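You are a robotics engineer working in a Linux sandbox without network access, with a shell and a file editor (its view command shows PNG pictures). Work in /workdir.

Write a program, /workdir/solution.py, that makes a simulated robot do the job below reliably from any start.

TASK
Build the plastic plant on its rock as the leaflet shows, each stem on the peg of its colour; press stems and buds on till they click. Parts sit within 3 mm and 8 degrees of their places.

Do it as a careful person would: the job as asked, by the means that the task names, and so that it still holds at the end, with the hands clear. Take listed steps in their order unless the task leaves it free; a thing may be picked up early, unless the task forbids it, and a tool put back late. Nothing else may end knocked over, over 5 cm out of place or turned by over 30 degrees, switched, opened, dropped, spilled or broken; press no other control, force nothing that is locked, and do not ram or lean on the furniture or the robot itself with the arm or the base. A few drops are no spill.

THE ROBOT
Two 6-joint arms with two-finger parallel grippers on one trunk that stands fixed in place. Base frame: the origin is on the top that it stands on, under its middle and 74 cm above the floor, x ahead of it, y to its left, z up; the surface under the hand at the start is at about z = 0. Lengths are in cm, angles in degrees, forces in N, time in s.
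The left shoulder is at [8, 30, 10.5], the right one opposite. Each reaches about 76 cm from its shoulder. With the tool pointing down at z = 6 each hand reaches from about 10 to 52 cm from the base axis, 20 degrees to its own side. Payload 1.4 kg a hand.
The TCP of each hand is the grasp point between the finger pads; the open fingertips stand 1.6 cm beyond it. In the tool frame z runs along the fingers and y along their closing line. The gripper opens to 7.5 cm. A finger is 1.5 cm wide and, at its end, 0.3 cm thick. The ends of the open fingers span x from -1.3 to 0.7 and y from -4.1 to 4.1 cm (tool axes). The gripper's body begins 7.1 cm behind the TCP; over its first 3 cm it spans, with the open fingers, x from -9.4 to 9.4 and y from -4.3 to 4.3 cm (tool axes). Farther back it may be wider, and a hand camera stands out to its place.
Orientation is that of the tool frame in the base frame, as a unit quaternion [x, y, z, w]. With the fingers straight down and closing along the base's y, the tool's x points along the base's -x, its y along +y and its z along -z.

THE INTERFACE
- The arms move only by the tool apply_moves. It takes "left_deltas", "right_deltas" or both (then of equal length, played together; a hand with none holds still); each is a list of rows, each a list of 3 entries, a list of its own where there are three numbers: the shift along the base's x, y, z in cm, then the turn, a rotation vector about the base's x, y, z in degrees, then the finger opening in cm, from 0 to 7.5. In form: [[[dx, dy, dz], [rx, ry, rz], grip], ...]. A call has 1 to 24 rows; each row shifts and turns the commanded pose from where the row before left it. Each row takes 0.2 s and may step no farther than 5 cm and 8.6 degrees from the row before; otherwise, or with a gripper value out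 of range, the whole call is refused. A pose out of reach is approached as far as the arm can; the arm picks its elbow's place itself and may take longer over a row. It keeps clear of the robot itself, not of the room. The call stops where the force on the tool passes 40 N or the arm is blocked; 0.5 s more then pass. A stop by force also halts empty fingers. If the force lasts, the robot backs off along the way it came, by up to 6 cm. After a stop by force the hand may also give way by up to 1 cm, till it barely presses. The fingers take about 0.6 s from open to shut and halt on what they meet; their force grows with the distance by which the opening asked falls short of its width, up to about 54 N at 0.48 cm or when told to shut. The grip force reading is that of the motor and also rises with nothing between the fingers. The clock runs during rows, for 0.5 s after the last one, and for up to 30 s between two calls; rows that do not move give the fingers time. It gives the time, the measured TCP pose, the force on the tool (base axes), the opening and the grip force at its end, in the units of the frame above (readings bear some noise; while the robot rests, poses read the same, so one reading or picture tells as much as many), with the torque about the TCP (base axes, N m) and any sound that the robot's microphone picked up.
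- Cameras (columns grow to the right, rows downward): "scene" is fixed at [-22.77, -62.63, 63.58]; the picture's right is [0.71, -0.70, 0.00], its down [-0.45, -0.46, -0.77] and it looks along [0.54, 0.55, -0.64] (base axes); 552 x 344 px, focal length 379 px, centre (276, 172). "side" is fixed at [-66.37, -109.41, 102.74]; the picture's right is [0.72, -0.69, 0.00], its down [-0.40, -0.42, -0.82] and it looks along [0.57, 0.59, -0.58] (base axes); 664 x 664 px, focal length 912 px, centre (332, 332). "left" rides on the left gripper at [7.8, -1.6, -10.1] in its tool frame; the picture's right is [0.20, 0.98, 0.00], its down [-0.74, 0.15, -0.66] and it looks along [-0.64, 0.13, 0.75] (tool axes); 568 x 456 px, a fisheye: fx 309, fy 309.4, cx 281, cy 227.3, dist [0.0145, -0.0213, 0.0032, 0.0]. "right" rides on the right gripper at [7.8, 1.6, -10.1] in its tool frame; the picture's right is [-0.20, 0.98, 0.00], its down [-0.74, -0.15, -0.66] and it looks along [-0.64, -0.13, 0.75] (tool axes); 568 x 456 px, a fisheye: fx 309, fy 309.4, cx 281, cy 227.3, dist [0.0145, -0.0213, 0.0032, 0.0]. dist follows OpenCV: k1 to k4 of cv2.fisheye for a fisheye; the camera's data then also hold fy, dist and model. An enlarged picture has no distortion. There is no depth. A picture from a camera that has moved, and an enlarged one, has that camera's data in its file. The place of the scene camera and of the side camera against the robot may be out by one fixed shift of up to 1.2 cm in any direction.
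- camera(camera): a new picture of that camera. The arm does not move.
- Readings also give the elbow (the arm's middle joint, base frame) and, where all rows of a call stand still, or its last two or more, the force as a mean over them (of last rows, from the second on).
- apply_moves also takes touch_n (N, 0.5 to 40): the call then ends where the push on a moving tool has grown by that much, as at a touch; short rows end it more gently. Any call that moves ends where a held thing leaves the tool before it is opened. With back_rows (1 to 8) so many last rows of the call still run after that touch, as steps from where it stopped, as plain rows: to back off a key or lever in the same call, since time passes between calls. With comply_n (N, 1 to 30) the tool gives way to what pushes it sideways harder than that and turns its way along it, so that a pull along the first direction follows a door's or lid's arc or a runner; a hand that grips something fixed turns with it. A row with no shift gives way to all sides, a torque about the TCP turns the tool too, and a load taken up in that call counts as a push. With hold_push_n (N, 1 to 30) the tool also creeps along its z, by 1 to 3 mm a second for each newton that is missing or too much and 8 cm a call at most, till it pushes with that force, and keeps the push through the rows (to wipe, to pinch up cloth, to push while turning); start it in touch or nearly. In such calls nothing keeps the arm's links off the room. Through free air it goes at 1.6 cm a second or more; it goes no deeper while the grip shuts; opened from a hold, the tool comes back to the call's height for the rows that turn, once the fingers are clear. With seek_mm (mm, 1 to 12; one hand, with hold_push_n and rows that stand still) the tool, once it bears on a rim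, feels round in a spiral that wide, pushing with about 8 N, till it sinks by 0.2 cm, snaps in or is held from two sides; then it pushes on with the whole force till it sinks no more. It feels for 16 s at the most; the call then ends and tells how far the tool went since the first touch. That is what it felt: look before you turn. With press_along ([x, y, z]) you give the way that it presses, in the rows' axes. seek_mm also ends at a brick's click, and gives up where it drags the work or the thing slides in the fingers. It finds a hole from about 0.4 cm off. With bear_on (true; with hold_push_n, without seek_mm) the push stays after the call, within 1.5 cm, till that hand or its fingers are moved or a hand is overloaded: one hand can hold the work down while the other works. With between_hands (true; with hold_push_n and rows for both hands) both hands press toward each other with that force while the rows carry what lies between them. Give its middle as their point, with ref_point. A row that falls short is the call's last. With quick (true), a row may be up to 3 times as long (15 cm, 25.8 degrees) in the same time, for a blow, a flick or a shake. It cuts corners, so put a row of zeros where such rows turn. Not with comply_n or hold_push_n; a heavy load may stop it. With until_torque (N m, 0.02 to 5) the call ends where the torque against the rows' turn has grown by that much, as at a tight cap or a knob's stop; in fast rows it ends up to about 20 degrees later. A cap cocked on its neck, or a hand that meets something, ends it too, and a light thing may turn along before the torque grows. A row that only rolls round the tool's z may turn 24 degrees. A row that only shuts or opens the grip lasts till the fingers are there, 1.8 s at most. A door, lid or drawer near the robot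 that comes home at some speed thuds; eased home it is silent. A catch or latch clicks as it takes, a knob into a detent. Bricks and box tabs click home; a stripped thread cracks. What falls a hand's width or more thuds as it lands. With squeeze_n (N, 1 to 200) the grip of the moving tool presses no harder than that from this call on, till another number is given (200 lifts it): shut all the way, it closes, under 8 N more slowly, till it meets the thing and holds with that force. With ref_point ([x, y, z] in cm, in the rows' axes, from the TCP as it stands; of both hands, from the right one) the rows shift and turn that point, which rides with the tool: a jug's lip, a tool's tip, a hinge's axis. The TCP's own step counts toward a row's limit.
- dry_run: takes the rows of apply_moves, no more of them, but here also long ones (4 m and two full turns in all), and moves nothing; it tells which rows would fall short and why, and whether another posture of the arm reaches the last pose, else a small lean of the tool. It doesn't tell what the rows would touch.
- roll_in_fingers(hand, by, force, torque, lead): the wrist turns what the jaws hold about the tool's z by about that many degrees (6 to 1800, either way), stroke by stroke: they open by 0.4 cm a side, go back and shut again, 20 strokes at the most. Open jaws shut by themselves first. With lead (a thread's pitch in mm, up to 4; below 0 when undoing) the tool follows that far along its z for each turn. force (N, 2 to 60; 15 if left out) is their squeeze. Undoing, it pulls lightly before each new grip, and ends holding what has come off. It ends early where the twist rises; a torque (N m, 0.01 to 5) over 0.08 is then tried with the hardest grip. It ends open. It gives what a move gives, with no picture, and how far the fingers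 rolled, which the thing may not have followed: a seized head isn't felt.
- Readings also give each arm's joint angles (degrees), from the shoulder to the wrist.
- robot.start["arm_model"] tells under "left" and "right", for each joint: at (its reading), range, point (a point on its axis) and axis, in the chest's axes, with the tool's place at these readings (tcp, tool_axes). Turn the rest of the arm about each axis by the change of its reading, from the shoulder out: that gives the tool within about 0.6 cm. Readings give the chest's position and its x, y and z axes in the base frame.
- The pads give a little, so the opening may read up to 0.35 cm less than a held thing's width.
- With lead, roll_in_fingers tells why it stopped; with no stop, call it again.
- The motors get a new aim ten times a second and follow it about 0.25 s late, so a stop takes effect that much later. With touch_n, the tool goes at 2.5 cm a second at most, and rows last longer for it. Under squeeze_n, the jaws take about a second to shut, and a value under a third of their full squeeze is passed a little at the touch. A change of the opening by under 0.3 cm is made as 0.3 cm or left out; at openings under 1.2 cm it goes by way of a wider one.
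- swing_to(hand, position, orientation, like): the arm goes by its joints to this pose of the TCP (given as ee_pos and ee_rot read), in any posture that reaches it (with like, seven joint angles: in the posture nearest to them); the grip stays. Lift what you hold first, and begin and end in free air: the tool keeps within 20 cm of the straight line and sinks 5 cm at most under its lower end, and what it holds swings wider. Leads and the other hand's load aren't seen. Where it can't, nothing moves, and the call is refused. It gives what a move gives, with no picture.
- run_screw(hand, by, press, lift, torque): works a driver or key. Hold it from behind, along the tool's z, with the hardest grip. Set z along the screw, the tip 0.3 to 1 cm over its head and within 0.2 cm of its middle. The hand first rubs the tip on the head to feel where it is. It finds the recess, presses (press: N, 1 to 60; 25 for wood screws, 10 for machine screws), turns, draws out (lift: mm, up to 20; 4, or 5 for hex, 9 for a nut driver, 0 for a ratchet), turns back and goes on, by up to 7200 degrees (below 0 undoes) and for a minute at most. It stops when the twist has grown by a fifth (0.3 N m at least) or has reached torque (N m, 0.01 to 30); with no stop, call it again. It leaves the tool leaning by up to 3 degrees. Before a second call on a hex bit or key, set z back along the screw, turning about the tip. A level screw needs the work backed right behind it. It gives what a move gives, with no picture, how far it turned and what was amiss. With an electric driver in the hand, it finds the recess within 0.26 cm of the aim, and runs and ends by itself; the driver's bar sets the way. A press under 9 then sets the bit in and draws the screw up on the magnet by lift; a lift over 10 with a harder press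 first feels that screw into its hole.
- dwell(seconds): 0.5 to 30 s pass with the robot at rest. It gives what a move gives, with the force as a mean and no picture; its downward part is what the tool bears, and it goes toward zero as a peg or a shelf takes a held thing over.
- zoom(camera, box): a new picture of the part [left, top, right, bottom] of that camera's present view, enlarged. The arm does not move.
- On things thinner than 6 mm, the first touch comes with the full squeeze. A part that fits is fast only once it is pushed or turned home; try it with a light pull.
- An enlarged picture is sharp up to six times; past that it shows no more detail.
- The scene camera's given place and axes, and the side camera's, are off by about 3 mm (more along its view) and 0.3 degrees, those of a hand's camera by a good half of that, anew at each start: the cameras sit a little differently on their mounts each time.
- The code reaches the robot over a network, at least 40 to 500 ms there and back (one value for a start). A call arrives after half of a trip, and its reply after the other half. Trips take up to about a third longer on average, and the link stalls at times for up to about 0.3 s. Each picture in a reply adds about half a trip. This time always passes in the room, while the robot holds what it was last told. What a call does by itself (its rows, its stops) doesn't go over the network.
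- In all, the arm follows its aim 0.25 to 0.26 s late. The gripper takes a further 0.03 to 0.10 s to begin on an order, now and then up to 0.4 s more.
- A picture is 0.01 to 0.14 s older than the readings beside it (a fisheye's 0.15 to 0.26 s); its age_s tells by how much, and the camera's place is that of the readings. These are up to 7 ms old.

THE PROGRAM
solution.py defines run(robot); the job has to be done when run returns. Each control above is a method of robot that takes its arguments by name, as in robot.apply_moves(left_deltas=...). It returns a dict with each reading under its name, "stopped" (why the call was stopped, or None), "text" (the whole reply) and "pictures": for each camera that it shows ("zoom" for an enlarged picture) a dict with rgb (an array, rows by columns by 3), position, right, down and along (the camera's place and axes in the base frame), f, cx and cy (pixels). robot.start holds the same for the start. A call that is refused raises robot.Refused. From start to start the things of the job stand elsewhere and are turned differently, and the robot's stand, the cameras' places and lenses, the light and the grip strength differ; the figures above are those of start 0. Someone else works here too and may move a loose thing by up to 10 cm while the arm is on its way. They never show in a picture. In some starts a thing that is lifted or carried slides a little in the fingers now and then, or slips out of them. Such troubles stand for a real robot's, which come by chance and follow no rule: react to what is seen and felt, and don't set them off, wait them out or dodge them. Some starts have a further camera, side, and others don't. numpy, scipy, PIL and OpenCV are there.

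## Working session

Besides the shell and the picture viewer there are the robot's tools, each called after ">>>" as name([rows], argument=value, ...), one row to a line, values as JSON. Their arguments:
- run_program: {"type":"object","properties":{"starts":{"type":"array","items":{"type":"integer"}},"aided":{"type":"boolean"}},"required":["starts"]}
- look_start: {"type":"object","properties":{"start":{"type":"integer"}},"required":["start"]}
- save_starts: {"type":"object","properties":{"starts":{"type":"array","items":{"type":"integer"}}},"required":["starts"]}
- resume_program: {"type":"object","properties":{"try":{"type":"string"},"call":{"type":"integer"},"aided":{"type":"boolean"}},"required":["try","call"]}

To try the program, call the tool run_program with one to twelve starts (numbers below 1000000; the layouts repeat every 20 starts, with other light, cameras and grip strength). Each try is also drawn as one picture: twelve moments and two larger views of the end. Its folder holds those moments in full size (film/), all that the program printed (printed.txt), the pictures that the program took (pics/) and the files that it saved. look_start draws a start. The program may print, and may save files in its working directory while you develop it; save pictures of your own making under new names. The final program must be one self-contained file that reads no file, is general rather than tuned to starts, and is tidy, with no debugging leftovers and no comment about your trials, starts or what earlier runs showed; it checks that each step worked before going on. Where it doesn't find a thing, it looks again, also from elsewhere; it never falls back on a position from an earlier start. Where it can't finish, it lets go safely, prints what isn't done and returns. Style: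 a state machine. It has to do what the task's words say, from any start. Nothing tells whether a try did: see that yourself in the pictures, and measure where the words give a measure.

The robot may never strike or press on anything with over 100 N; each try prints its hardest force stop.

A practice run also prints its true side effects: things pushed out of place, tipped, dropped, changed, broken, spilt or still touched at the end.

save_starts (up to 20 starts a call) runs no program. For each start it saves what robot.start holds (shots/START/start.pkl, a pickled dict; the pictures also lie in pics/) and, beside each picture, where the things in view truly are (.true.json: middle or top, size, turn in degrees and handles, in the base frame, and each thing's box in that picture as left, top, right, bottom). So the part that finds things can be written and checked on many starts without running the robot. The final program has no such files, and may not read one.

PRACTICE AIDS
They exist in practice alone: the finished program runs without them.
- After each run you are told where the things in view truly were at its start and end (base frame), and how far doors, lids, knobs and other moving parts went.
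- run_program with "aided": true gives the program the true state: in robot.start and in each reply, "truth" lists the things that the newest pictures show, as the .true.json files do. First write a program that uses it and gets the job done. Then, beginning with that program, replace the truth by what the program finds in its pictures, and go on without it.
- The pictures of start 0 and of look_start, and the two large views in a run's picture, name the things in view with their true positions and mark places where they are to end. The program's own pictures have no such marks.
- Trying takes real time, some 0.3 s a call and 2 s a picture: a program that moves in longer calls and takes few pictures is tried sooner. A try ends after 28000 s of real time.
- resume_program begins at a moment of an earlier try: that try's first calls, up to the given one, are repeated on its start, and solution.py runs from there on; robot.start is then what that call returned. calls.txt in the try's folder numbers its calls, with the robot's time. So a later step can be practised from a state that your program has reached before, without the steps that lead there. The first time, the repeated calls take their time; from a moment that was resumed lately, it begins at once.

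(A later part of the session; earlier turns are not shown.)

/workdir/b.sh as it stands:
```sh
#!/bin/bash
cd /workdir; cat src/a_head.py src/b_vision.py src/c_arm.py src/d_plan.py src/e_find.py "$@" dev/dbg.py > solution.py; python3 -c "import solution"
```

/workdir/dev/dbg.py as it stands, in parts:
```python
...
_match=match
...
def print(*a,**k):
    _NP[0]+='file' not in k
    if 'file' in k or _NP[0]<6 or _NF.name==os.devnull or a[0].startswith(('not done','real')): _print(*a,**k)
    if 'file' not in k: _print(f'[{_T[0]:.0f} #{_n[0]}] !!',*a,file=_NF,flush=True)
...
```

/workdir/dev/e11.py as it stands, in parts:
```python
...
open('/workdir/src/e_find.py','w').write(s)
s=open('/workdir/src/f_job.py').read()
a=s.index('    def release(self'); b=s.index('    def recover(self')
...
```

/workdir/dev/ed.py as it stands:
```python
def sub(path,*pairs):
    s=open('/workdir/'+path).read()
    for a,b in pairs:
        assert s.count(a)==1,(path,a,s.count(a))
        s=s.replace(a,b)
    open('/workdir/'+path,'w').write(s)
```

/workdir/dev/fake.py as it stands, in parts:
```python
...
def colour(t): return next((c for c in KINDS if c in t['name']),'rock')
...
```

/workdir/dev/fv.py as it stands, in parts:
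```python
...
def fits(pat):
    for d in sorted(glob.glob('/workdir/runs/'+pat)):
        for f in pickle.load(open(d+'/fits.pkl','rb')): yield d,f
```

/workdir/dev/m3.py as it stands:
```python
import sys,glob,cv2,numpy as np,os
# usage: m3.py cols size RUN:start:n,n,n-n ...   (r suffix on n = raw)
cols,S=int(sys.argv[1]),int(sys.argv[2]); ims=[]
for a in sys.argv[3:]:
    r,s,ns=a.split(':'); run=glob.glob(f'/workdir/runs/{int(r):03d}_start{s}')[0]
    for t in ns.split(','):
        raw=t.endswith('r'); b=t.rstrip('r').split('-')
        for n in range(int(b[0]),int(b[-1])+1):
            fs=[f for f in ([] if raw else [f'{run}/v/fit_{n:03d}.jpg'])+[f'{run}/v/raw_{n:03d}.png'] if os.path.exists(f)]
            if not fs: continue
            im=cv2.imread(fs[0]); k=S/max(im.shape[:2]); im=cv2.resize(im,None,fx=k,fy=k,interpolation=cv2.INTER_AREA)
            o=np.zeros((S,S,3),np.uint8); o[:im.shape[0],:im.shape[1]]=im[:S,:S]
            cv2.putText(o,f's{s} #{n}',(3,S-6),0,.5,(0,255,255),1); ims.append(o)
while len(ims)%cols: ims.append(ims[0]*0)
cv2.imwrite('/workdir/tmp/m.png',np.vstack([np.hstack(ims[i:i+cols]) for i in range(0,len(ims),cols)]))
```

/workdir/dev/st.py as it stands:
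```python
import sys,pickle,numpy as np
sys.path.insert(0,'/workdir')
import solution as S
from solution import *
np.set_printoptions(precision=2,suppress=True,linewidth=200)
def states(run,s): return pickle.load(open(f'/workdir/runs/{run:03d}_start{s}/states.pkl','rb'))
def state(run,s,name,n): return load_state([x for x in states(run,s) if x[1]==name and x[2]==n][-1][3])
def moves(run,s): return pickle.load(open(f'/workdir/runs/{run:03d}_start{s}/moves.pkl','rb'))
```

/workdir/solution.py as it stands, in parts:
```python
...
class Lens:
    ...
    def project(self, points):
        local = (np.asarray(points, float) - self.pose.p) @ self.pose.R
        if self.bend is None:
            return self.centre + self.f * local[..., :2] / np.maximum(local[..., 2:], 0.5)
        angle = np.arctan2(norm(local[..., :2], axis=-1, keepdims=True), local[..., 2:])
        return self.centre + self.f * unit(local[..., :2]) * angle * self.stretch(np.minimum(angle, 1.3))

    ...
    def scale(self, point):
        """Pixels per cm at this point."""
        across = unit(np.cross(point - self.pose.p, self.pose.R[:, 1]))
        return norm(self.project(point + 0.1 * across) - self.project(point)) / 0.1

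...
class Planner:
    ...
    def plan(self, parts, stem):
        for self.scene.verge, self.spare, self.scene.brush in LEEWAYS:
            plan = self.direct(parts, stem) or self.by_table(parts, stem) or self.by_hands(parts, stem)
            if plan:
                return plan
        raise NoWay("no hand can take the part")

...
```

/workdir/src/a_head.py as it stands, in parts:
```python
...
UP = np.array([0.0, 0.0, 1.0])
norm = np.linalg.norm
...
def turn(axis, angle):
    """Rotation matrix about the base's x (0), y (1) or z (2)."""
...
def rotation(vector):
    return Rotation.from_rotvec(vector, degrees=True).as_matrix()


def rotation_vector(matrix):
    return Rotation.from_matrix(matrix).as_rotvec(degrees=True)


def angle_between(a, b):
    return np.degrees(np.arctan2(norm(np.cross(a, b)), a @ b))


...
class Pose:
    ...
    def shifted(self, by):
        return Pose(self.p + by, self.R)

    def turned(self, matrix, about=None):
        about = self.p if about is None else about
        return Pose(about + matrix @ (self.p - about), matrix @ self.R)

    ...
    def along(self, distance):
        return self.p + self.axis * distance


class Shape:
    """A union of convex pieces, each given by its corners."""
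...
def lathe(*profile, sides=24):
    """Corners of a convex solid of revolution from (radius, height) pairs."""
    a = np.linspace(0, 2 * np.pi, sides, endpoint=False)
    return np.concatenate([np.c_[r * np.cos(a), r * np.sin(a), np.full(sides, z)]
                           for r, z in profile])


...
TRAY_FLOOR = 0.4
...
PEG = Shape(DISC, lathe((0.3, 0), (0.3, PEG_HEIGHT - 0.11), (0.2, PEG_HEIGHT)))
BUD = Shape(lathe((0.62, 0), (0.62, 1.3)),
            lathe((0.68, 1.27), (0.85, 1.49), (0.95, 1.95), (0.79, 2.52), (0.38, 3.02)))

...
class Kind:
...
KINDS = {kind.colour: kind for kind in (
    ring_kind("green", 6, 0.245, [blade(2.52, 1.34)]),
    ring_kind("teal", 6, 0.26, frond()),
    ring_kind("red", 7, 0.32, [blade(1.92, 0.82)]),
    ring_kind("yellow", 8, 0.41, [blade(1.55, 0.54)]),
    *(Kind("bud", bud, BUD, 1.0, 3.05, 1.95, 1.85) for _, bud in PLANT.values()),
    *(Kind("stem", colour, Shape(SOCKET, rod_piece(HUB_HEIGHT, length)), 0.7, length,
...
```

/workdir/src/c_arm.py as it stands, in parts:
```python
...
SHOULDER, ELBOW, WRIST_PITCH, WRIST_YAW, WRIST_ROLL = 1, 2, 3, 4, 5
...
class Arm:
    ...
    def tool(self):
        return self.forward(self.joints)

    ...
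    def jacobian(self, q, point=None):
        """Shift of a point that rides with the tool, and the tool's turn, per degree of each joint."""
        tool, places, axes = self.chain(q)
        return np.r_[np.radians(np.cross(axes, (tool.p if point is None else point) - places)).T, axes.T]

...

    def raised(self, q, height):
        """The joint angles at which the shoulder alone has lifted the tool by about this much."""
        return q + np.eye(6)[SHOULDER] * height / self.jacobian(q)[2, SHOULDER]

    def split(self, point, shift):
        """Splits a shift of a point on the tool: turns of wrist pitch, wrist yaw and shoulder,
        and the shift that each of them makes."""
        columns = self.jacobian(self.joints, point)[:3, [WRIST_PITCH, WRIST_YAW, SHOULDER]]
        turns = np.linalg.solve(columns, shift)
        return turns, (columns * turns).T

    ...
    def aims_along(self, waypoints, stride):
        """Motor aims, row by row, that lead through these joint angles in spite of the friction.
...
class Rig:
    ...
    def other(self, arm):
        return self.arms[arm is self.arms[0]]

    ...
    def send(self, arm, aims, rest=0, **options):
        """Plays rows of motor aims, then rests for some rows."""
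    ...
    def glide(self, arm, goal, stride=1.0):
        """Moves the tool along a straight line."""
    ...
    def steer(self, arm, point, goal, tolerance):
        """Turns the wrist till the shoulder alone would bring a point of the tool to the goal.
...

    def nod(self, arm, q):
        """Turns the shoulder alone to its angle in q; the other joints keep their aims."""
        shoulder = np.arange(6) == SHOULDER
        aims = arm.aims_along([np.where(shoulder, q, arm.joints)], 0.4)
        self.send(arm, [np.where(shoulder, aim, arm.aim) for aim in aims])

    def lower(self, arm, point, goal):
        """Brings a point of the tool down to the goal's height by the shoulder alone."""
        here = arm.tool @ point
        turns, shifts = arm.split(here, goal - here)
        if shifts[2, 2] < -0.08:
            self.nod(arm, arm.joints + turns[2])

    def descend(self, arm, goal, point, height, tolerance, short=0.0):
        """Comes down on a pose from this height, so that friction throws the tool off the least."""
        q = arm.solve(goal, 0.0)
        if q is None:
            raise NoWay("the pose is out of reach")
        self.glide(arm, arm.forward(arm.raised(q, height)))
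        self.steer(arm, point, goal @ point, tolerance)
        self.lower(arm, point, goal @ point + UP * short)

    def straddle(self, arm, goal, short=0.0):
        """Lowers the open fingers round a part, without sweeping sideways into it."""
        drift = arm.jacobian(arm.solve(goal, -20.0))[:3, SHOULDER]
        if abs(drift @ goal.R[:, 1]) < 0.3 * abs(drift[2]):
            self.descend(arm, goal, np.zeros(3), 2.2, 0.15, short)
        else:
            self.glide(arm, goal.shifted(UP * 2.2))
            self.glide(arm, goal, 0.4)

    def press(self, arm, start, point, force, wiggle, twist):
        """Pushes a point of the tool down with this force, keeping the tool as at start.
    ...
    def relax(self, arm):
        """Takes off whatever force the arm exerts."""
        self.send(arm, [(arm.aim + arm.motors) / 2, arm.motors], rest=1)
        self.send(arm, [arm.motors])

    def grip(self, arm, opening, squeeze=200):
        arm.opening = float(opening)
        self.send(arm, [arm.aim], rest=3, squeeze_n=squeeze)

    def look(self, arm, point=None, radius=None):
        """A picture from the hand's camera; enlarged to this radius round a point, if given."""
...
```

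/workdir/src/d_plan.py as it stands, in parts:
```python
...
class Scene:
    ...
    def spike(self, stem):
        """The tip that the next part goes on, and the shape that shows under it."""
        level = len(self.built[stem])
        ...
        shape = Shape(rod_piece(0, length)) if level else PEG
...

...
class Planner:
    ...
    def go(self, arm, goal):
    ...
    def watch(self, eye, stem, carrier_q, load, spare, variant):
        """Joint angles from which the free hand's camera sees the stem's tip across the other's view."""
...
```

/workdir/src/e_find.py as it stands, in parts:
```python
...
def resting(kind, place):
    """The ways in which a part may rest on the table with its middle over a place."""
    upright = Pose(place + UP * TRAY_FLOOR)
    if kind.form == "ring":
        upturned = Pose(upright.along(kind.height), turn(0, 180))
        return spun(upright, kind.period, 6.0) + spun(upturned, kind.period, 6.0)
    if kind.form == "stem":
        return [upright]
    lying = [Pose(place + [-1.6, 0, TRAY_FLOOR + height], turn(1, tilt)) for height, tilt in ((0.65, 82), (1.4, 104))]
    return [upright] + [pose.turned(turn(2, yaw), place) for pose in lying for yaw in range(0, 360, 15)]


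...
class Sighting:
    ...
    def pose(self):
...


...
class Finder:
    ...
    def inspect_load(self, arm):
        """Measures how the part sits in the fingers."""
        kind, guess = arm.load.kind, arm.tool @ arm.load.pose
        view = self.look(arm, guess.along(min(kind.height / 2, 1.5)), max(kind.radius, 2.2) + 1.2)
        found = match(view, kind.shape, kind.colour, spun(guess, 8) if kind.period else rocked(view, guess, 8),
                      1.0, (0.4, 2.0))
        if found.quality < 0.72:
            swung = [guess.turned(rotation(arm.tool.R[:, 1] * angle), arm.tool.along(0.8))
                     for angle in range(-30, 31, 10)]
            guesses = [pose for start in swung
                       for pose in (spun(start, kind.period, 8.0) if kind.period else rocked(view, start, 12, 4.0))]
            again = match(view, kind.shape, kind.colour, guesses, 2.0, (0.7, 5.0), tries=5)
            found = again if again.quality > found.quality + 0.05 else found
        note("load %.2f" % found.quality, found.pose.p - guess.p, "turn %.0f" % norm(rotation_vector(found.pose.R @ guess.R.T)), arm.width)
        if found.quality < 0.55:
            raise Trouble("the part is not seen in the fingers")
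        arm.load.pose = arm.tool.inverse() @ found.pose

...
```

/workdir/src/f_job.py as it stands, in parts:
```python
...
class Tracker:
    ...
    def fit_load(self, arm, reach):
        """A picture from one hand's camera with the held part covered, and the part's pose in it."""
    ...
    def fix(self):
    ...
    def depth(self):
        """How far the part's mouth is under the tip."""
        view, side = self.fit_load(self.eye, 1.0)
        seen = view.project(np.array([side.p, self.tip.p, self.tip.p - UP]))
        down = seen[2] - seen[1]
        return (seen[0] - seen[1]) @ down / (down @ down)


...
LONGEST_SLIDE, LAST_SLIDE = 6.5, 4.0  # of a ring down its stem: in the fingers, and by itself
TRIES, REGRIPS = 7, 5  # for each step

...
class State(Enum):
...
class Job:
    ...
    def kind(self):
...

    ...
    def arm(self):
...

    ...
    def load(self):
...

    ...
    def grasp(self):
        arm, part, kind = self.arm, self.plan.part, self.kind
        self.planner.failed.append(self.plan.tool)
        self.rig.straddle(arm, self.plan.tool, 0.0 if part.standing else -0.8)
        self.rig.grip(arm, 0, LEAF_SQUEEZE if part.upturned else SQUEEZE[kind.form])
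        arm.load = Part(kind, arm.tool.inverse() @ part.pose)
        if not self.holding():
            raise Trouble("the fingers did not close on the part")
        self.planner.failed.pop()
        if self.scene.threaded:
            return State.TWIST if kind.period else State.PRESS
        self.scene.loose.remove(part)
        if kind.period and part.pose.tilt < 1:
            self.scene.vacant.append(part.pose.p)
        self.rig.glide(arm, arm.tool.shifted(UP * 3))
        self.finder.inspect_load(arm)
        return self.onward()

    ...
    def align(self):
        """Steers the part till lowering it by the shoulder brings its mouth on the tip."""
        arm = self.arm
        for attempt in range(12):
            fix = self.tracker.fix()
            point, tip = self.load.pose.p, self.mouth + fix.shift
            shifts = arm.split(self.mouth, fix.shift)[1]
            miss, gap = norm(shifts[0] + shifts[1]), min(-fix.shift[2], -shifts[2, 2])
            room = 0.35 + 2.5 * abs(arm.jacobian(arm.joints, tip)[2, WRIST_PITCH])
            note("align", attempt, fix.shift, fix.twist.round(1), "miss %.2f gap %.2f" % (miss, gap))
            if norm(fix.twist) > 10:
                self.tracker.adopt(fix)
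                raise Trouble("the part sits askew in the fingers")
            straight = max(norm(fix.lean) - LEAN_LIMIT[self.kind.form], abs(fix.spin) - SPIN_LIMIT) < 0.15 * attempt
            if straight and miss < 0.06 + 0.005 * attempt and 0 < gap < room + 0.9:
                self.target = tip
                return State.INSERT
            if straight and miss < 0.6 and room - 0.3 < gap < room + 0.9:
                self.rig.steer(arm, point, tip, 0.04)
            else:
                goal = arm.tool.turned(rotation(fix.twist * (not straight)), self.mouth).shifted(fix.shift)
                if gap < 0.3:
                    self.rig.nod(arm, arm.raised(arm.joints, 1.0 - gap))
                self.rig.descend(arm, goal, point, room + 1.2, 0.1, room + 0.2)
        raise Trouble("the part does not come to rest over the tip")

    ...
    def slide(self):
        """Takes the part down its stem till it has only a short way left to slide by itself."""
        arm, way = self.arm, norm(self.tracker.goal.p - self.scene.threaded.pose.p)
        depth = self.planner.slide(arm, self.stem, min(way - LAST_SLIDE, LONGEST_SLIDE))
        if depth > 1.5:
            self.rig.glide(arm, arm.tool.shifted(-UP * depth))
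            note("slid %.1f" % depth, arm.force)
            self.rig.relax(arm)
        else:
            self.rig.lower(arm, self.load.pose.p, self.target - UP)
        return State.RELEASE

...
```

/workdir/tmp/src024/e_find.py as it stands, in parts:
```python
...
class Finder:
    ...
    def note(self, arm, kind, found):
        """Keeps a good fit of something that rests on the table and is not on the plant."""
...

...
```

```bash
cd /workdir; cp -r src tmp/src031; cd dev; cat > e12.py <<'E'
from ed import sub
sub('src/a_head.py',
('''BUD = Shape(lathe((0.62, 0), (0.62, 1.3)),
            lathe((0.68, 1.27), (0.85, 1.49), (0.95, 1.95), (0.79, 2.52), (0.38, 3.02)))''',
'''BUD = Shape(lathe((0.64, 0), (0.64, 1.34)),
            lathe((0.7, 1.31), (0.88, 1.54), (0.98, 2.01), (0.82, 2.6), (0.39, 3.12)))'''),
('''Kind("bud", bud, BUD, 1.0, 3.05, 1.95, 1.85)''','''Kind("bud", bud, BUD, 1.0, 3.15, 2.0, 1.85)'''))
sub('src/c_arm.py',
('''    def lower(self, arm, point, goal):
        """Brings a point of the tool down to the goal's height by the shoulder alone."""
        here = arm.tool @ point
        turns, shifts = arm.split(here, goal - here)
        if shifts[2, 2] < -0.08:
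            self.nod(arm, arm.joints + turns[2])
''','''    def lower(self, arm, point, goal, short):
        """Brings a point of the tool down toward the goal by the shoulder alone, to end so far over it."""
        here = arm.tool @ point
        drop = arm.split(here, goal - here)[1][2, 2] + short
        if drop < -0.08:
            self.nod(arm, drop, point)
'''),
('''    def nod(self, arm, q):
        """Turns the shoulder alone to its angle in q; the other joints keep their aims."""
        shoulder = np.arange(6) == SHOULDER
        aims = arm.aims_along([np.where(shoulder, q, arm.joints)], 0.4)
        self.send(arm, [np.where(shoulder, aim, arm.aim) for aim in aims])
''','''    def nod(self, arm, height, point):
        """Raises a point of the tool by the shoulder alone; the other joints keep their aims."""
        aims = arm.aims_along([arm.raised(arm.joints, height, arm.tool @ point)], 0.4)
        self.send(arm, [np.where(np.arange(6) == SHOULDER, aim, arm.aim) for aim in aims])
'''),
('''    def raised(self, q, height):
        """The joint angles at which the shoulder alone has lifted the tool by about this much."""
        return q + np.eye(6)[SHOULDER] * height / self.jacobian(q)[2, SHOULDER]''',
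'''    def raised(self, q, height, point=None):
        """The joint angles at which the shoulder alone has lifted the tool by about this much."""
        return q + np.eye(6)[SHOULDER] * height / self.jacobian(q, point)[2, SHOULDER]'''),
('''        self.lower(arm, point, goal @ point + UP * short)''','''        self.lower(arm, point, goal @ point, short)'''),
('''            self.glide(arm, goal, 0.4)''','''            self.glide(arm, goal.shifted(UP * short), 0.4)'''))
sub('src/e_find.py',
('''    lying = [Pose(place + [-1.6, 0, TRAY_FLOOR + height], turn(1, tilt)) for height, tilt in ((0.65, 82), (1.4, 104))]
    return [upright] + [pose.turned(turn(2, yaw), place) for pose in lying for yaw in range(0, 360, 15)]''',
'''    lying = Pose(place + [-1.6, 0, TRAY_FLOOR + 0.63], turn(1, 81))
    return [upright] + [lying.turned(turn(2, yaw), place) for yaw in range(0, 360, 15)]'''),
('''again.quality > found.quality + 0.05''','''again.quality > found.quality + 0.12'''))
sub('src/f_job.py',
('''        """How far the part's mouth is under the tip."""
        view, side = self.fit_load(self.eye, 1.0)
        seen = view.project(np.array([side.p, self.tip.p, self.tip.p - UP]))
        down = seen[2] - seen[1]
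        return (seen[0] - seen[1]) @ down / (down @ down)
''','''        """How far the tip has gone into the part; 0 if the part has slipped past it."""
        view, side = self.fit_load(self.eye, 1.0)
        mouth, tip, below = view.project(np.array([side.p, self.tip.p, self.tip.p - UP]))
        depth = (mouth - tip) @ (below - tip) / norm(below - tip) ** 2
        return depth * (norm(tip + depth * (below - tip) - mouth) < 0.6 * view.scale(side.p))
'''),
('TRIES, REGRIPS = 7, 5  # for each step','''ENTERED = 0.22  # a tip that is so deep in a part has found its hole
TRIES, REGRIPS = 10, 5  # for each step'''),
('''        self.rig.straddle(arm, self.plan.tool, 0.0 if part.standing else -0.8)''','''        self.rig.straddle(arm, self.plan.tool, 0.0 if part.standing else -0.6)'''),
('''            if straight and miss < 0.06 + 0.005 * attempt and 0 < gap < room + 0.9:
                self.target = tip
                return State.INSERT
            if straight and miss < 0.6 and room - 0.3 < gap < room + 0.9:
                self.rig.steer(arm, point, tip, 0.04)
            else:
                goal = arm.tool.turned(rotation(fix.twist * (not straight)), self.mouth).shifted(fix.shift)
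                if gap < 0.3:
                    self.rig.nod(arm, arm.raised(arm.joints, 1.0 - gap))
                self.rig.descend(arm, goal, point, room + 1.2, 0.1, room + 0.2)
''','''            if straight and miss < 0.06 + 0.005 * attempt and 0 < gap < 1.1:
                self.target = tip
                return State.INSERT
            goal = arm.tool.turned(rotation(fix.twist * (not straight)), self.mouth).shifted(fix.shift)
            if gap < room - 0.3:
                self.rig.nod(arm, room + 0.3 - gap, point)
            if straight and miss < 0.6 and gap < room + 0.9:
                self.rig.steer(arm, point, tip, 0.04)
                self.rig.lower(arm, point, tip, 0.65)
            else:
                self.rig.descend(arm, goal, point, room + 1.2, 0.07, 0.75)
'''),
('''        arm = self.arm
        for depth in (0.6, 1.1):
            self.rig.lower(arm, self.load.pose.p, self.target - UP * depth)
            seen = self.tracker.depth()
            note("insert", depth, "%.2f" % seen, arm.force)
            if seen > 0.22:
                self.target = self.mouth + UP * seen
                self.scene.threaded = self.due
                can_press = self.kind.form != "ring" and angle_between(arm.tool.axis, -UP) < 45
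                return State.PRESS if can_press else State.SLIDE
        self.rig.nod(arm, arm.raised(arm.joints, 1.0))
        self.mishaps += 1
        note("!! rests on the tip")
        return State.ALIGN if self.mishaps < TRIES else State.RECOVER
''','''        arm, point = self.arm, self.load.pose.p
        self.rig.lower(arm, point, self.target, -0.6)
        depth = self.tracker.depth()
        note("insert", 0, "%.2f" % depth, arm.force)
        if depth < ENTERED:
            self.rig.press(arm, arm.tool, point, 2.5, 1.3, False)
            self.rig.relax(arm)
            depth = self.tracker.depth()
            note("insert", 1, "%.2f" % depth, arm.force)
        if depth < ENTERED:
            self.rig.nod(arm, 1.0 + max(0, (self.target - self.mouth)[2]), point)
            self.mishaps += 1
            note("!! rests on the tip")
            return State.ALIGN if self.mishaps < TRIES else State.RECOVER
        self.target, self.scene.threaded = self.mouth + UP * depth, self.due
        can_press = self.kind.form != "ring" and angle_between(arm.tool.axis, -UP) < 45
        return State.PRESS if can_press else State.SLIDE
'''),
('''            self.rig.lower(arm, self.load.pose.p, self.target - UP)''','''            self.rig.lower(arm, self.load.pose.p, self.target, -1.0)'''))
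E
python3 e12.py; cd ..; ./b.sh src/f_job.py; grep -n "nod(\|lower(" solution.py; cat dev/fv.py
```

```text
716:    def nod(self, arm, height, point):
721:    def lower(self, arm, point, goal, short):
726:            self.nod(arm, drop, point)
735:        self.lower(arm, point, goal @ point, short)
1775:                state = getattr(self, state.name.lower())()
1777:                print("%s: %s" % (state.name.lower(), trouble))
2003:                self.rig.nod(arm, room + 0.3 - gap, point)
2006:                self.rig.lower(arm, point, tip, 0.65)
2014:        self.rig.lower(arm, point, self.target, -0.6)
2023:            self.rig.nod(arm, 1.0 + max(0, (self.target - self.mouth)[2]), point)
2040:            self.rig.lower(arm, self.load.pose.p, self.target, -1.0)
2183:        if _s_.name!='DONE': _trace(_s_.name.lower())
from st import *
import glob,cv2
S.View.__init__=S._vinit
def view(d,f):
    pic=dict(f['meta']); pic['rgb']=cv2.imread(f"{d}/v/raw_{f['n']:03d}.png")[...,::-1].copy()
    return View(pic,Pose(*f['cam']),f['meta'].get('cast',1.0))
def refit(v,f):
    shape=Shape(*f['pieces']) if f['pieces'] is not None else KINDS[f['colour']].shape
    return S._match(v,shape,f['colour'],[Pose(*g) for g in f['guesses']],f['reach'],f['spread'],Shape(*f['hidden']) if f['hidden'] else None)
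def fits(pat):
    for d in sorted(glob.glob('/workdir/runs/'+pat)):
        for f in pickle.load(open(d+'/fits.pkl','rb')): yield d,f
```

```bash
cd /workdir; cat runs/031_*/log.txt | grep "align 1 " | awk '{print $NF}' | sort -n | awk '{a[NR]=$1} END {for(i=1;i<=NR;i+=6) printf "%s ", a[i]; print a[NR]}'; cd dev; cat > b4.py <<'E'
from fv import *
# refit the loose buds with the new model and guesses
for run in ('028_*','031_*'):
  last=None
  for d,f in fits(run):
    if f['colour'] in('purple','pink','orange') and f['reach'] in (2.5,1.8) and f['q']>.6 and f['hidden'] is None:
        p=Pose(*f['pose'])
        if p.p[2]>5 or p.tilt<30: continue
        v=view(d,f); k=KINDS[f['colour']]; g0=Pose(*f['guesses'][0])
        place=(g0.along(1.55) if f['reach']==2.5 else g0.p)*[1,1,0]
        m=S._match(v,k.shape,k.colour,resting(k,place),f['reach'],f['spread'])
        if d!=last: print('\n',d[-8:],end=' '); last=d
        print('%s#%d %.2f t%.0f>%.2f t%.0f z%.2f |'%(k.colour[:2],f['n'],f['q'],p.tilt,m.quality,m.pose.tilt,m.pose.along(2.0)[2]),end=' ')
E
python3 b4.py
```

```text
0.04 0.45 0.51 0.57 0.65 0.68 0.72 0.74 0.76 0.84 0.89 0.96 1.01 1.10 1.11 1.14 1.15 1.21 1.24 1.25 1.30 1.33 1.37 1.40 1.42 1.46 1.50 1.70

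 _start21 or#144 0.97 t99>0.95 t1 z2.21 | 
 _start22 pu#21 0.99 t78>1.00 t70 z1.95 | pi#116 0.98 t97>0.98 t0 z1.94 | pu#117 0.98 t78>1.00 t70 z2.05 | pu#294 0.95 t100>0.94 t85 z1.15 | pu#295 0.94 t104>0.92 t79 z1.32 | pu#297 0.96 t87>0.95 t86 z1.40 | 
 _start23 pi#20 0.98 t108>0.98 t75 z0.17 | pi#238 1.00 t103>1.00 t83 z0.62 | pu#239 1.00 t79>1.00 t78 z1.91 | pu#240 0.98 t80>0.98 t82 z1.47 | pi#251 0.97 t83>0.98 t81 z1.33 | pi#252 0.95 t86>0.96 t82 z1.38 | 
 _start25 pi#30 1.00 t83>1.00 t82 z1.10 | pi#194 0.96 t79>0.96 t78 z1.36 | pi#215 0.95 t79>0.96 t78 z1.30 | pi#238 0.95 t79>0.95 t78 z1.40 | pi#259 0.96 t79>0.96 t78 z1.31 | pi#283 0.96 t79>0.96 t78 z1.31 | pi#304 0.96 t79>0.97 t78 z1.33 | 
 _start26 pi#13 0.96 t79>0.96 t79 z0.47 | pu#14 0.97 t86>0.95 t86 z-0.19 | pu#273 0.97 t82>0.97 t81 z0.75 | pu#275 0.98 t82>0.87 t81 z1.74 | 
 _start27 or#14 0.66 t103>0.51 t79 z1.23 | pi#24 1.00 t81>1.00 t73 z2.52 | or#43 0.97 t104>0.93 t2 z2.74 | pi#213 1.00 t100>1.00 t75 z1.88 | or#220 0.97 t104>0.93 t2 z2.70 | pi#271 0.94 t83>0.94 t82 z1.30 | pi#272 0.99 t83>0.99 t83 z1.29 | 
 _start28 pu#21 0.91 t84>0.91 t84 z2.12 | pi#225 0.97 t104>0.95 t85 z1.61 | pu#226 0.98 t80>0.98 t79 z2.22 | pi#229 0.97 t101>0.94 t85 z1.57 | pu#230 0.99 t80>0.98 t80 z2.17 | pi#233 0.97 t101>0.95 t85 z1.60 | pu#234 0.96 t83>0.96 t79 z2.18 | pi#237 0.97 t100>0.96 t85 z1.54 | pu#238 0.99 t80>0.98 t82 z1.70 | pi#241 0.97 t104>0.96 t85 z1.60 | pu#242 0.99 t80>0.98 t80 z2.20 | pi#245 0.97 t100>0.96 t85 z1.56 | pu#246 0.96 t83>0.97 t80 z2.20 | pi#249 0.97 t101>0.96 t85 z1.63 | pi#250 0.88 t84>0.89 t84 z0.64 | pi#251 0.89 t103>0.88 t84 z0.77 | pi#252 0.91 t106>0.90 t80 z0.56 | 
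 _start29 pi#20 0.98 t82>0.98 t82 z0.66 | pi#156 0.96 t82>0.96 t81 z0.92 | pi#300 0.91 t101>0.90 t76 z1.28 | pi#301 0.94 t79>0.96 t84 z1.38 | pi#302 0.90 t81>0.91 t78 z1.30 | 
 _start34 pi#21 1.00 t83>0.99 t83 z0.34 | pi#122 0.94 t82>0.95 t82 z0.78 | pi#247 0.98 t85>0.97 t84 z1.27 | 
 _start36 pu#21 1.00 t82>1.00 t76 z2.30 | pu#222 0.95 t80>0.95 t80 z1.72 | 
 _start37 pi#19 0.99 t96>0.98 t0 z2.43 | pu#20 0.96 t84>0.97 t84 z2.25 | pu#225 0.87 t79>0.88 t76 z1.38 | pi#229 0.99 t96>0.98 t1 z2.07 | pu#230 0.98 t81>0.98 t80 z2.05 | pu#231 1.00 t79>1.00 t78 z1.30 | pu#233 0.95 t85>0.95 t84 z1.83 | pi#236 0.99 t96>0.98 t1 z2.13 | pu#237 0.90 t78>0.91 t77 z1.99 | pu#238 0.97 t75>0.95 t80 z1.82 | 
 _start38 pi#21 0.99 t105>0.99 t74 z1.90 | pu#22 0.96 t81>0.96 t80 z1.87 | pu#212 1.00 t84>0.99 t83 z1.37 | pi#223 0.92 t84>0.90 t78 z1.68 | pi#224 0.97 t83>0.97 t82 z1.81 | 
 _start39 pi#19 0.97 t110>0.97 t83 z0.80 | pu#20 1.00 t100>1.00 t74 z1.14 | pi#184 1.00 t105>1.00 t72 z1.74 | pu#185 0.99 t104>0.98 t78 z1.93 | pu#234 0.94 t81>0.93 t80 z1.36 | pu#235 0.88 t82>0.89 t81 z1.39 | pi#248 0.96 t81>0.97 t80 z1.38 | pi#249 0.98 t78>0.98 t78 z1.14 | 
 _start42 pu#24 0.99 t78>1.00 t70 z2.16 | pu#247 0.94 t85>0.93 t83 z1.48 | 
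 _start45 pi#33 1.00 t83>1.00 t82 z0.99 | pi#258 0.91 t85>0.91 t84 z1.59 | 
 _start48 pu#22 0.90 t85>0.90 t84 z2.11 | pu#107 0.90 t81>0.90 t83 z1.51 | pu#241 0.95 t81>0.94 t82 z1.10 | pu#243 0.96 t104>0.97 t80 z1.49 | pu#244 0.93 t82>0.94 t81 z1.44 | pu#245 0.93 t81>0.93 t80 z1.36 | pi#248 0.98 t97>0.97 t1 z1.98 | pu#249 0.97 t79>0.98 t82 z1.62 | pu#250 0.94 t82>0.94 t82 z1.37 | pu#252 0.99 t103>0.94 t78 z1.45 | pu#253 0.95 t83>0.96 t81 z1.57 | pu#254 0.95 t81>0.98 t76 z1.58 | pu#258 1.00 t77>1.00 t76 z2.06 | pu#259 0.92 t82>0.92 t81 z1.32 | pu#261 0.97 t82>0.98 t80 z1.15 | 
```

```bash
cd /workdir/dev; cat > e13.py <<'E'
from ed import sub
sub('src/f_job.py',
('''            note("align", attempt''','''            near = 0.45 if self.kind.form == "bud" else room + 0.2
            note("align", attempt'''),
('''and 0 < gap < 1.1:''','''and 0 < gap < 1.7 * near:'''),
('''self.rig.lower(arm, point, tip, 0.65)''','''self.rig.lower(arm, point, tip, near)'''),
('''room + 1.2, 0.07, 0.75)''','''room + 1.2, 0.1, near + 0.2 * (attempt == 0))'''))
E
python3 e13.py; cd ..; ./b.sh src/f_job.py; grep -n "call" runs/031_start48/log.txt | tail -12 | head -4; grep -n -A1 "call" runs/031_start38/log.txt | tail -14;  grep -n -A1 "call" runs/031_start34/log.txt | tail -12; echo "031_start48 817" > dev/resume.txt
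```

```text
311:[1573 #240] call 817
317:[1608 #242] call 833
320:[1618 #243] call 838
323:[1622 #244] call 842
301:[1199 #200] call 712
302-[1199 #200] APPROACH white orange right [ 40.35 -32.7    0.41] pitch 22 
--
320:[1269 #211] call 753
321-[1269 #211] APPROACH black purple right [ 39.24 -22.81   1.05] pitch 78 
--
352:[1386 #222] call 813
353-[1386 #222] APPROACH brown pink right [ 39.8  -30.24   1.84] pitch 80 
--
355:[1397 #223] call 819
356-[1397 #223] APPROACH brown pink right [ 39.06 -30.92   1.94] pitch 50 
--
393:[1543 #256] call 912
394-[1550 #256] !! real time 1930 cpu 75
--
306:[1392 #235] call 812
307-[1392 #235] APPROACH black purple right [ 41.73 -17.95   0.41] pitch 30 
--
314:[1420 #237] call 827
315-[1420 #237] APPROACH black purple left [ 35.24 -14.37   0.34] pitch 22 
--
332:[1499 #246] call 869
333-[1499 #246] APPROACH brown pink right [ 40.31 -24.19   1.08] pitch 78 
--
368:[1645 #271] call 953
369-[1650 #271] !! real time 1881 cpu 80
```

>>> resume_program(try="031_start48", call=817)

```text
start 48: the program ran to its end; ended at 1934 s after 171 calls; force stops 0; side effects: none; picture: runs/032_start48/film.png
truly, at the start (base frame, cm): cast rock base middle [33.0, 2.0, 1.4], turned -90.0 degrees; broad green leaf ring middle [45.0, 18.8, 1.3], turned 90.0 degrees; feathery teal leaf ring middle [45.0, 26.7, 1.3], turned 113.0 degrees; feathery teal leaf ring middle [36.0, 26.7, 1.3], turned 136.0 degrees; red leaf ring middle [33.7, -22.7, 1.3], turned 159.0 degrees; small yellow leaf ring middle [33.8, -30.7, 1.3], turned -178.0 degrees; broad green leaf ring middle [36.0, 34.6, 1.3], turned 101.0 degrees; broad green leaf ring middle [36.0, 18.8, 1.3], turned 124.0 degrees; feathery teal leaf ring middle [27.0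, 34.6, 1.3], turned 147.0 degrees; feathery teal leaf ring middle [27.0, 26.7, 1.3], turned 170.0 degrees; red leaf ring middle [17.9, -39.5, 0.9], turned 59.0 degrees; small yellow leaf ring middle [33.8, -14.7, 1.3], turned -144.0 degrees; broad green leaf ring middle [27.0, 18.8, 1.3], turned 112.0 degrees; red leaf ring middle [26.6, -14.6, 1.3], turned 135.0 degrees; small yellow leaf ring middle [26.7, -22.7, 1.3], turned 158.0 degrees; black plant stem middle [46.0, -30.7, 6.3], turned -90.0 degrees
truly, at the end (base frame, cm): cast rock base middle [33.0, 2.0, 1.4], turned -90.0 degrees; broad green leaf ring middle [33.0, 2.0, 6.3], turned 55.0 degrees; feathery teal leaf ring middle [33.0, 9.0, 8.1], turned 79.0 degrees; feathery teal leaf ring middle [33.0, 9.0, 6.3], turned 115.0 degrees; red leaf ring middle [32.8, -5.0, 6.3], turned -166.0 degrees; small yellow leaf ring middle [33.0, 9.0, 11.7], turned -124.0 degrees; broad green leaf ring middle [33.0, -5.0, 4.5], turned 30.0 degrees; broad green leaf ring middle [33.0, 9.0, 4.5], turned 89.0 degrees; feathery teal leaf ring middle [32.9, 2.0, 8.1], turned 78.0 degrees; feathery teal leaf ring middle [33.0, 2.0, 9.9], turned 105.0 degrees; red leaf ring middle [32.9, 1.9, 11.7], turned -145.0 degrees; small yellow leaf ring middle [33.0, -5.0, 8.1], turned -129.0 degrees; broad green leaf ring middle [33.0, 2.0, 4.5], turned 89.0 degrees; red leaf ring middle [32.9, 9.1, 9.9], turned 140.0 degrees; small yellow leaf ring middle [33.0, 2.0, 13.5], turned -145.0 degrees; black plant stem middle [33.0, 9.0, 7.7], turned -22.0 degrees
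real time 581 cpu 13
```

```bash
cd /workdir; cut -c1-130 runs/032_start48/log.txt | grep -v -e GRASP -e CARRY -e "\] ALIGN" -e CHOOSE -e CONFIRM -e INSERT -e "\] PRESS"; echo "031_start38 753" > dev/resume.txt
```

```text
[0 #240] call 817
[0 #240] APPROACH black purple right [ 42.93 -20.27   1.04] pitch -65 spot
[1592 #242] load 0.66 [ 0.31  0.13 -0.25] turn 3 1.92
[1592 #242] SET_DOWN
[1607 #242] call 833
[1607 #242] APPROACH black purple right [ 34.07 -21.76   1.38] pitch 58 
[1617 #243] call 838
[1617 #243] APPROACH black purple right [ 32.62 -21.51   1.13] pitch -65 spot
[1641 #245] load 0.73 [ 0.08  0.22 -0.27] turn 4 1.9
[1641 #245] SET_DOWN
[1656 #245] call 855
[1656 #245] APPROACH black purple right [ 26.43 -21.5    1.64] pitch 58 
[1682 #247] load 0.93 [-0.19  0.32  0.17] turn 3 1.92
[1710 #250] align 0 [ 0.24  0.27 -2.01] [ 0.1 -1.  -0. ] miss 0.18 gap 2.01
[1722 #252] align 1 [-0.05  0.14 -0.65] [ 2.1 -1.8  0. ] miss 0.13 gap 0.65
[1734 #254] align 2 [ 0.02  0.06 -0.45] [ 2.4 -0.3 -0.1] miss 0.04 gap 0.45
[1738 #255] insert 0 0.55 [-1.2 -1.6 -1.2]
[1738 #255] SLIDE
[1740 #255] RELEASE
[1757 #256] check 0.92 [ 0.1   0.35 -0.04] spin 0
[1757 #256] !! no click
[1757 #256] APPROACH black purple left [32.74  9.17 12.75] pitch 22 
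[1766 #256] astray right [-0.19  0.26  0.23  0.01 -0.13 -1.36]
[1772 #257] check 0.94 [ 0.22 -0.21 -0.09] spin 0
[1782 #257] press 5 [-0.08  0.01 -0.12] [ 0.83 -0.92  4.45] 1.85
[1784 #257] press 8 [-0.11 -0.02 -0.3 ] [ 1.42 -0.91  8.23] 1.85
[1786 #257] press 11 [-0.12 -0.06 -0.35] [ 1.72 -1.16 12.91] 1.85
[1789 #257] press 14 [-0.12 -0.03 -0.41] [ 0.33 -0.16 15.39] 1.85
[1792 #257] press 17 [-0.21 -0.07 -0.45] [ 0.71 -0.18 18.88] 1.85
[1795 #257] press 20 [-0.32  0.1  -0.64] [ 0.23 -0.19 21.06] 1.85
[1798 #257] press 23 [-0.39  0.09 -1.02] [ 0.04  0.09 23.17] 1.85
[1802 #257] press 26 [-0.36  0.1  -1.12] [-1.22  0.24 27.14] 1.85
[1804 #257] RELEASE
[1812 #258] check 0.89 [0.03 0.09 0.1 ] spin 0
[1812 #258] !! no click
[1812 #258] APPROACH black purple left [32.74  9.17 12.75] pitch 22 
[1818 #259] check 0.88 [ 0.13 -0.18 -0.07] spin 0
[1826 #259]    >> None ['heard: snap']
[1829 #259] RELEASE
[1836 #260] check 0.90 [0.03 0.06 0.12] spin 0
[1836 #260] call 940
[1836 #260] APPROACH brown pink right [ 40.1  -26.49   0.41] pitch 22 
[1858 #262] load 0.92 [ 0.07 -0.12 -0.03] turn 3 1.92
[1877 #265] align 0 [ 0.28  0.25 -2.8 ] [ 1.4 -1.4 -0. ] miss 0.13 gap 2.78
[1883 #267] align 1 [ 0.1   0.06 -0.36] [-0.9  1.8  0.1] miss 0.08 gap 0.36
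[1901 #269] align 2 [ 0.05  0.04 -0.45] [0.  0.7 0.1] miss 0.01 gap 0.45
[1905 #270] insert 0 0.56 [-2.3 -3.7 -1.5]
[1907 #270] press 5 [-0.02 -0.03 -0.1 ] [3.04 3.9  8.67] 1.92
[1908 #270] press 8 [-0.07 -0.01 -0.18] [ 2.71  3.5  11.12] 1.92
[1910 #270]    >> None ['heard: snap']
[1910 #270] press 11 [-0.12  0.02 -0.28] [ 1.29  1.88 10.68] 1.9
[1912 #270] RELEASE
[1926 #271] check 0.86 [ 0.03  0.28 -0.07] spin 0
[1926 #271] call 986
[1933 #271] !! real time 581 cpu 13
```

>>> resume_program(try="031_start38", call=753)

```text
start 38: the program ran to its end; ended at 1512 s after 131 calls; force stops 0; side effects: none; picture: runs/033_start38/film.png
truly, at the start (base frame, cm): cast rock base middle [33.0, 2.0, 1.4], turned -90.0 degrees; broad green leaf ring middle [45.0, 18.8, 1.3], turned 90.0 degrees; feathery teal leaf ring middle [45.0, 26.7, 1.3], turned 113.0 degrees; feathery teal leaf ring middle [36.0, 26.7, 1.3], turned 136.0 degrees; red leaf ring middle [33.7, -22.7, 1.3], turned 159.0 degrees; small yellow leaf ring middle [33.8, -30.7, 1.3], turned -178.0 degrees; broad green leaf ring middle [36.0, 34.6, 1.3], turned 101.0 degrees; broad green leaf ring middle [36.0, 18.8, 1.3], turned 124.0 degrees; feathery teal leaf ring middle [27.0, 34.6, 1.3], turned 147.0 degrees; feathery teal leaf ring middle [27.0, 26.7, 1.3], turned 170.0 degrees; red leaf ring middle [26.6, -30.7, 1.3], turned -167.0 degrees; small yellow leaf ring middle [33.8, -14.7, 1.3], turned -144.0 degrees; broad green leaf ring middle [27.0, 18.8, 1.3], turned 112.0 degrees; red leaf ring middle [26.6, -14.6, 1.3], turned 135.0 degrees; small yellow leaf ring middle [26.7, -22.7, 1.3], turned 158.0 degrees; black plant stem middle [46.0, -30.7, 6.3], turned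 -90.0 degrees
truly, at the end (base frame, cm): cast rock base middle [33.0, 2.0, 1.4], turned -90.0 degrees; broad green leaf ring middle [33.0, 2.1, 6.3], turned 55.0 degrees; feathery teal leaf ring middle [33.0, 9.0, 8.1], turned 79.0 degrees; feathery teal leaf ring middle [32.9, 9.0, 6.3], turned 115.0 degrees; red leaf ring middle [32.8, -5.0, 6.3], turned -166.0 degrees; small yellow leaf ring middle [33.0, 9.0, 11.7], turned -126.0 degrees; broad green leaf ring middle [33.0, 9.0, 4.5], turned 30.0 degrees; broad green leaf ring middle [32.9, -4.9, 4.5], turned 90.0 degrees; feathery teal leaf ring middle [33.0, 2.0, 8.1], turned 77.0 degrees; feathery teal leaf ring middle [33.0, 2.1, 9.9], turned 105.0 degrees; red leaf ring middle [33.0, 1.9, 11.7], turned -93.0 degrees; small yellow leaf ring middle [33.0, -5.0, 8.1], turned -129.0 degrees; broad green leaf ring middle [33.0, 2.0, 4.5], turned 89.0 degrees; red leaf ring middle [32.9, 9.0, 9.9], turned 138.0 degrees; small yellow leaf ring middle [33.0, 2.0, 13.5], turned 170.0 degrees; black plant stem middle [33.0, 9.0, 7.7], turned -31.0 degrees
real time 321 cpu 10
```

```bash
cd /workdir; cut -c1-130 runs/033_start38/log.txt | grep -v -e GRASP -e CARRY -e "\] ALIGN" -e CHOOSE -e CONFIRM -e INSERT -e "\] PRESS"; cd dev; python3 -c "
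from st import *
print([x[:3] for x in states(32,48)])"; sed -n '900,915p' ../runs/032_start48/calls.txt | cut -c1-150;  wc -l ../runs/032_start48/calls.txt
```

```text
[0 #211] call 753
[0 #211] APPROACH black purple right [ 39.24 -22.81   1.05] pitch 78 
[1284 #213] load 0.80 [-0.21  0.06  0.18] turn 3 1.89
[1306 #216] align 0 [-0.27 -0.09 -1.87] [-1.   4.3  0.1] miss 0.93 gap 1.02
[1311 #218] align 1 [-0.01  0.05 -0.53] [-1.3  1.4  0. ] miss 0.05 gap 0.49
[1314 #219] insert 0 0.57 [-0.2 -2.1 -0.1]
[1314 #219] SLIDE
[1316 #219] RELEASE
[1335 #220] check 0.98 [0.11 0.08 0.4 ] spin 0
[1335 #220] !! no click
[1335 #220] APPROACH black purple left [33.03  8.85 12.73] pitch 22 
[1348 #221] check 0.88 [ 0.21 -0.05  0.01] spin 0
[1357 #221] press 5 [-0.05  0.05 -0.07] [ 1.64 -1.09  5.57] 1.85
[1358 #221] press 8 [-0.08  0.05 -0.13] [ 1.08 -0.63  7.72] 1.85
[1360 #221]    >> None ['heard: snap']
[1360 #221] press 11 [-0.06  0.09 -0.27] [ 2.08 -0.84 12.54] 1.85
[1362 #221] RELEASE
[1369 #222] check 0.89 [0.03 0.07 0.09] spin 0
[1369 #222] call 807
[1369 #222] APPROACH brown pink right [ 39.8  -30.24   1.84] pitch 80 
[1380 #223] call 813
[1380 #223] APPROACH brown pink right [ 39.2  -30.84   1.43] pitch 50 
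[1394 #225] load 0.94 [-0.16  0.01 -0.2 ] turn 3 1.82
[1419 #228] align 0 [ 0.32  0.2  -1.88] [-0.9 -1.8 -0. ] miss 0.12 gap 1.88
[1430 #230] align 1 [-0.01  0.09 -0.38] [ 2.2  1.4 -0. ] miss 0.07 gap 0.38
[1435 #232] align 2 [-0.02  0.09 -0.47] [2.  0.1 0. ] miss 0.08 gap 0.47
[1453 #234] align 3 [ 0.03  0.1  -0.43] [2.1 1.9 0. ] miss 0.06 gap 0.43
[1456 #235] insert 0 0.49 [-0.7 -1.6 -0.3]
[1456 #235] SLIDE
[1458 #235] RELEASE
[1474 #236] check 0.97 [-0.05  0.08  0.28] spin 0
[1474 #236] !! no click
[1474 #236] APPROACH brown pink left [33.08  1.85 14.53] pitch 22 
[1486 #237] check 0.88 [ 0.18 -0.12 -0.03] spin 0
[1495 #237] press 5 [-0.    0.06 -0.14] [ 3.06 -2.85  6.56] 1.85
[1496 #237]    >> None ['heard: snap']
[1496 #237] press 8 [-0.08  0.   -0.28] [ 2.95 -3.25 10.67] 1.85
[1498 #237] RELEASE
[1506 #238] check 0.90 [ 0.1  -0.02  0.02] spin 0
[1506 #238] call 882
[1511 #238] !! real time 321 cpu 10
[(817, 'choose', 240), (822, 'grasp', 241), (833, 'choose', 242), (838, 'choose', 243), (844, 'grasp', 244), (855, 'choose', 245), (861, 'grasp', 246), (866, 'carry', 247), (893, 'release', 255), (908, 'grasp', 257), (911, 'press', 257), (921, 'release', 257), (930, 'grasp', 259), (933, 'press', 259), (935, 'release', 259), (940, 'choose', 260), (946, 'grasp', 261), (951, 'carry', 262), (974, 'press', 270), (979, 'release', 270), (986, 'choose', 271)]
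900 1758.4 s swing_to
901 1758.7 s zoom
902 1759.4 s dry_run
903 1765.0 s apply_moves
904 1766.4 s apply_moves
905 1767.4 s swing_to
906 1771.9 s apply_moves
907 1772.9 s swing_to
908 1773.2 s zoom
909 1775.9 s apply_moves
910 1778.8 s apply_moves
911 1780.6 s apply_moves
912 1782.2 s apply_moves
913 1783.8 s apply_moves
914 1785.5 s apply_moves
915 1788.7 s apply_moves
988 ../runs/032_start48/calls.txt
```

```bash
cd /workdir; cat > dev/resume.txt <<'E'
032_start48 911
arm=j.arm; eye=j.rig.other(arm); j.scene.threaded=None; w=j.planner.watch(eye,j.stem,arm.joints,j.load,0,0); eye.opening=7.5; j.planner.go(eye,w); tip=j.scene.spike(j.stem)[0].p
start=arm.tool; j.rig.look(eye,tip-UP*3,7.5); j.rig.look(eye,tip,2.5)
for force in range(5,27,3):
    j.rig.press(arm,start,j.load.pose.p,force,2.0*(force>12),False); note('press',force,arm.tool.p-start.p,rotation_vector(arm.tool.R@start.R.T),arm.force,arm.width); j.rig.look(eye,tip,2.5)
j.rig.look(eye,tip-UP*3,7.5); j.rig.relax(arm); j.rig.look(eye,tip,2.5); j.rig.grip(arm,3.2); j.rig.look(eye,tip,2.5)
state=State.DONE
E
```

```text
(no output)
```

>>> resume_program(try="032_start48", call=911)

```text
start 48: the program ran to its end; ended at 1819 s after 26 calls; force stops 0; side effects: none; picture: runs/034_start48/film.png
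truly, at the start (base frame, cm): cast rock base middle [33.0, 2.0, 1.4], turned -90.0 degrees; broad green leaf ring middle [45.0, 18.8, 1.3], turned 90.0 degrees; feathery teal leaf ring middle [45.0, 26.7, 1.3], turned 113.0 degrees; feathery teal leaf ring middle [36.0, 26.7, 1.3], turned 136.0 degrees; red leaf ring middle [33.7, -22.7, 1.3], turned 159.0 degrees; small yellow leaf ring middle [33.8, -30.7, 1.3], turned -178.0 degrees; broad green leaf ring middle [36.0, 34.6, 1.3], turned 101.0 degrees; broad green leaf ring middle [36.0, 18.8, 1.3], turned 124.0 degrees; feathery teal leaf ring middle [27.0, 34.6, 1.3], turned 147.0 degrees; feathery teal leaf ring middle [27.0, 26.7, 1.3], turned 170.0 degrees; red leaf ring middle [17.9, -39.5, 0.9], turned 59.0 degrees; small yellow leaf ring middle [33.8, -14.7, 1.3], turned -144.0 degrees; broad green leaf ring middle [27.0, 18.8, 1.3], turned 112.0 degrees; red leaf ring middle [26.6, -14.6, 1.3], turned 135.0 degrees; small yellow leaf ring middle [26.7, -22.7, 1.3], turned 158.0 degrees; black plant stem middle [46.0, -30.7, 6.3], turned -90.0 degrees
truly, at the end (base frame, cm): cast rock base middle [33.0, 2.0, 1.4], turned -90.0 degrees; broad green leaf ring middle [33.0, 2.0, 6.3], turned 55.0 degrees; feathery teal leaf ring middle [33.0, 9.0, 8.1], turned 79.0 degrees; feathery teal leaf ring middle [33.0, 9.0, 6.3], turned 115.0 degrees; red leaf ring middle [32.8, -5.0, 6.3], turned -166.0 degrees; small yellow leaf ring middle [33.0, 9.0, 11.7], turned -124.0 degrees; broad green leaf ring middle [33.0, -5.0, 4.5], turned 30.0 degrees; broad green leaf ring middle [33.0, 9.0, 4.5], turned 89.0 degrees; feathery teal leaf ring middle [32.9, 2.0, 8.1], turned 78.0 degrees; feathery teal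 leaf ring middle [33.0, 2.0, 9.9], turned 105.0 degrees; red leaf ring middle [32.9, 1.9, 11.7], turned -144.0 degrees; small yellow leaf ring middle [33.0, -5.0, 8.1], turned -129.0 degrees; broad green leaf ring middle [33.0, 2.0, 4.5], turned 90.0 degrees; red leaf ring middle [32.9, 9.1, 9.9], turned 140.0 degrees; small yellow leaf ring middle [33.0, 2.0, 13.5], turned -144.0 degrees; black plant stem middle [33.0, 9.0, 7.7], turned -23.0 degrees
not done at the black peg: purple bud
not done at the brown peg: pink bud
real time 175 cpu 2
```

```bash
cd /workdir; cut -c1-150 runs/034_start48/log.txt; cd dev; python3 m3.py 5 310 34:48:258-270
```

```text
[1789 #259] press 5 [-0.07 -0.04 -0.12] [0.19 0.2  0.04] [ 0.92 -0.76  4.44] 1.85
[1792 #260] press 8 [-0.1  -0.05 -0.3 ] [0.12 0.34 0.02] [ 1.69 -0.96  9.63] 1.85
[1794 #261] press 11 [-0.12 -0.06 -0.34] [ 0.08  0.21 -0.01] [ 2.06 -1.65 13.3 ] 1.85
[1797 #262] press 14 [-0.16 -0.06 -0.39] [-0.21  0.07 -0.04] [ 1.14 -0.7  16.07] 1.85
[1801 #263] press 17 [-0.16  0.   -0.47] [-0.12  0.04  0.09] [ 0.13  0.41 18.05] 1.85
[1805 #264] press 20 [-0.28  0.07 -0.6 ] [-0.08  0.41 -0.12] [ 0.01  0.29 20.69] 1.85
[1808 #265] press 23 [-0.32  0.1  -1.02] [0.15 0.83 0.01] [-0.54  0.6  22.17] 1.85
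[1812 #266] press 26 [-0.34  0.06 -1.12] [-0.04  0.51 -0.13] [ 0.49 -0.16 27.58] 1.85
[1818 #270] !! not done at the black peg: purple bud
[1818 #270] !! not done at the brown peg: pink bud
[1818 #270] !! real time 175 cpu 2
```

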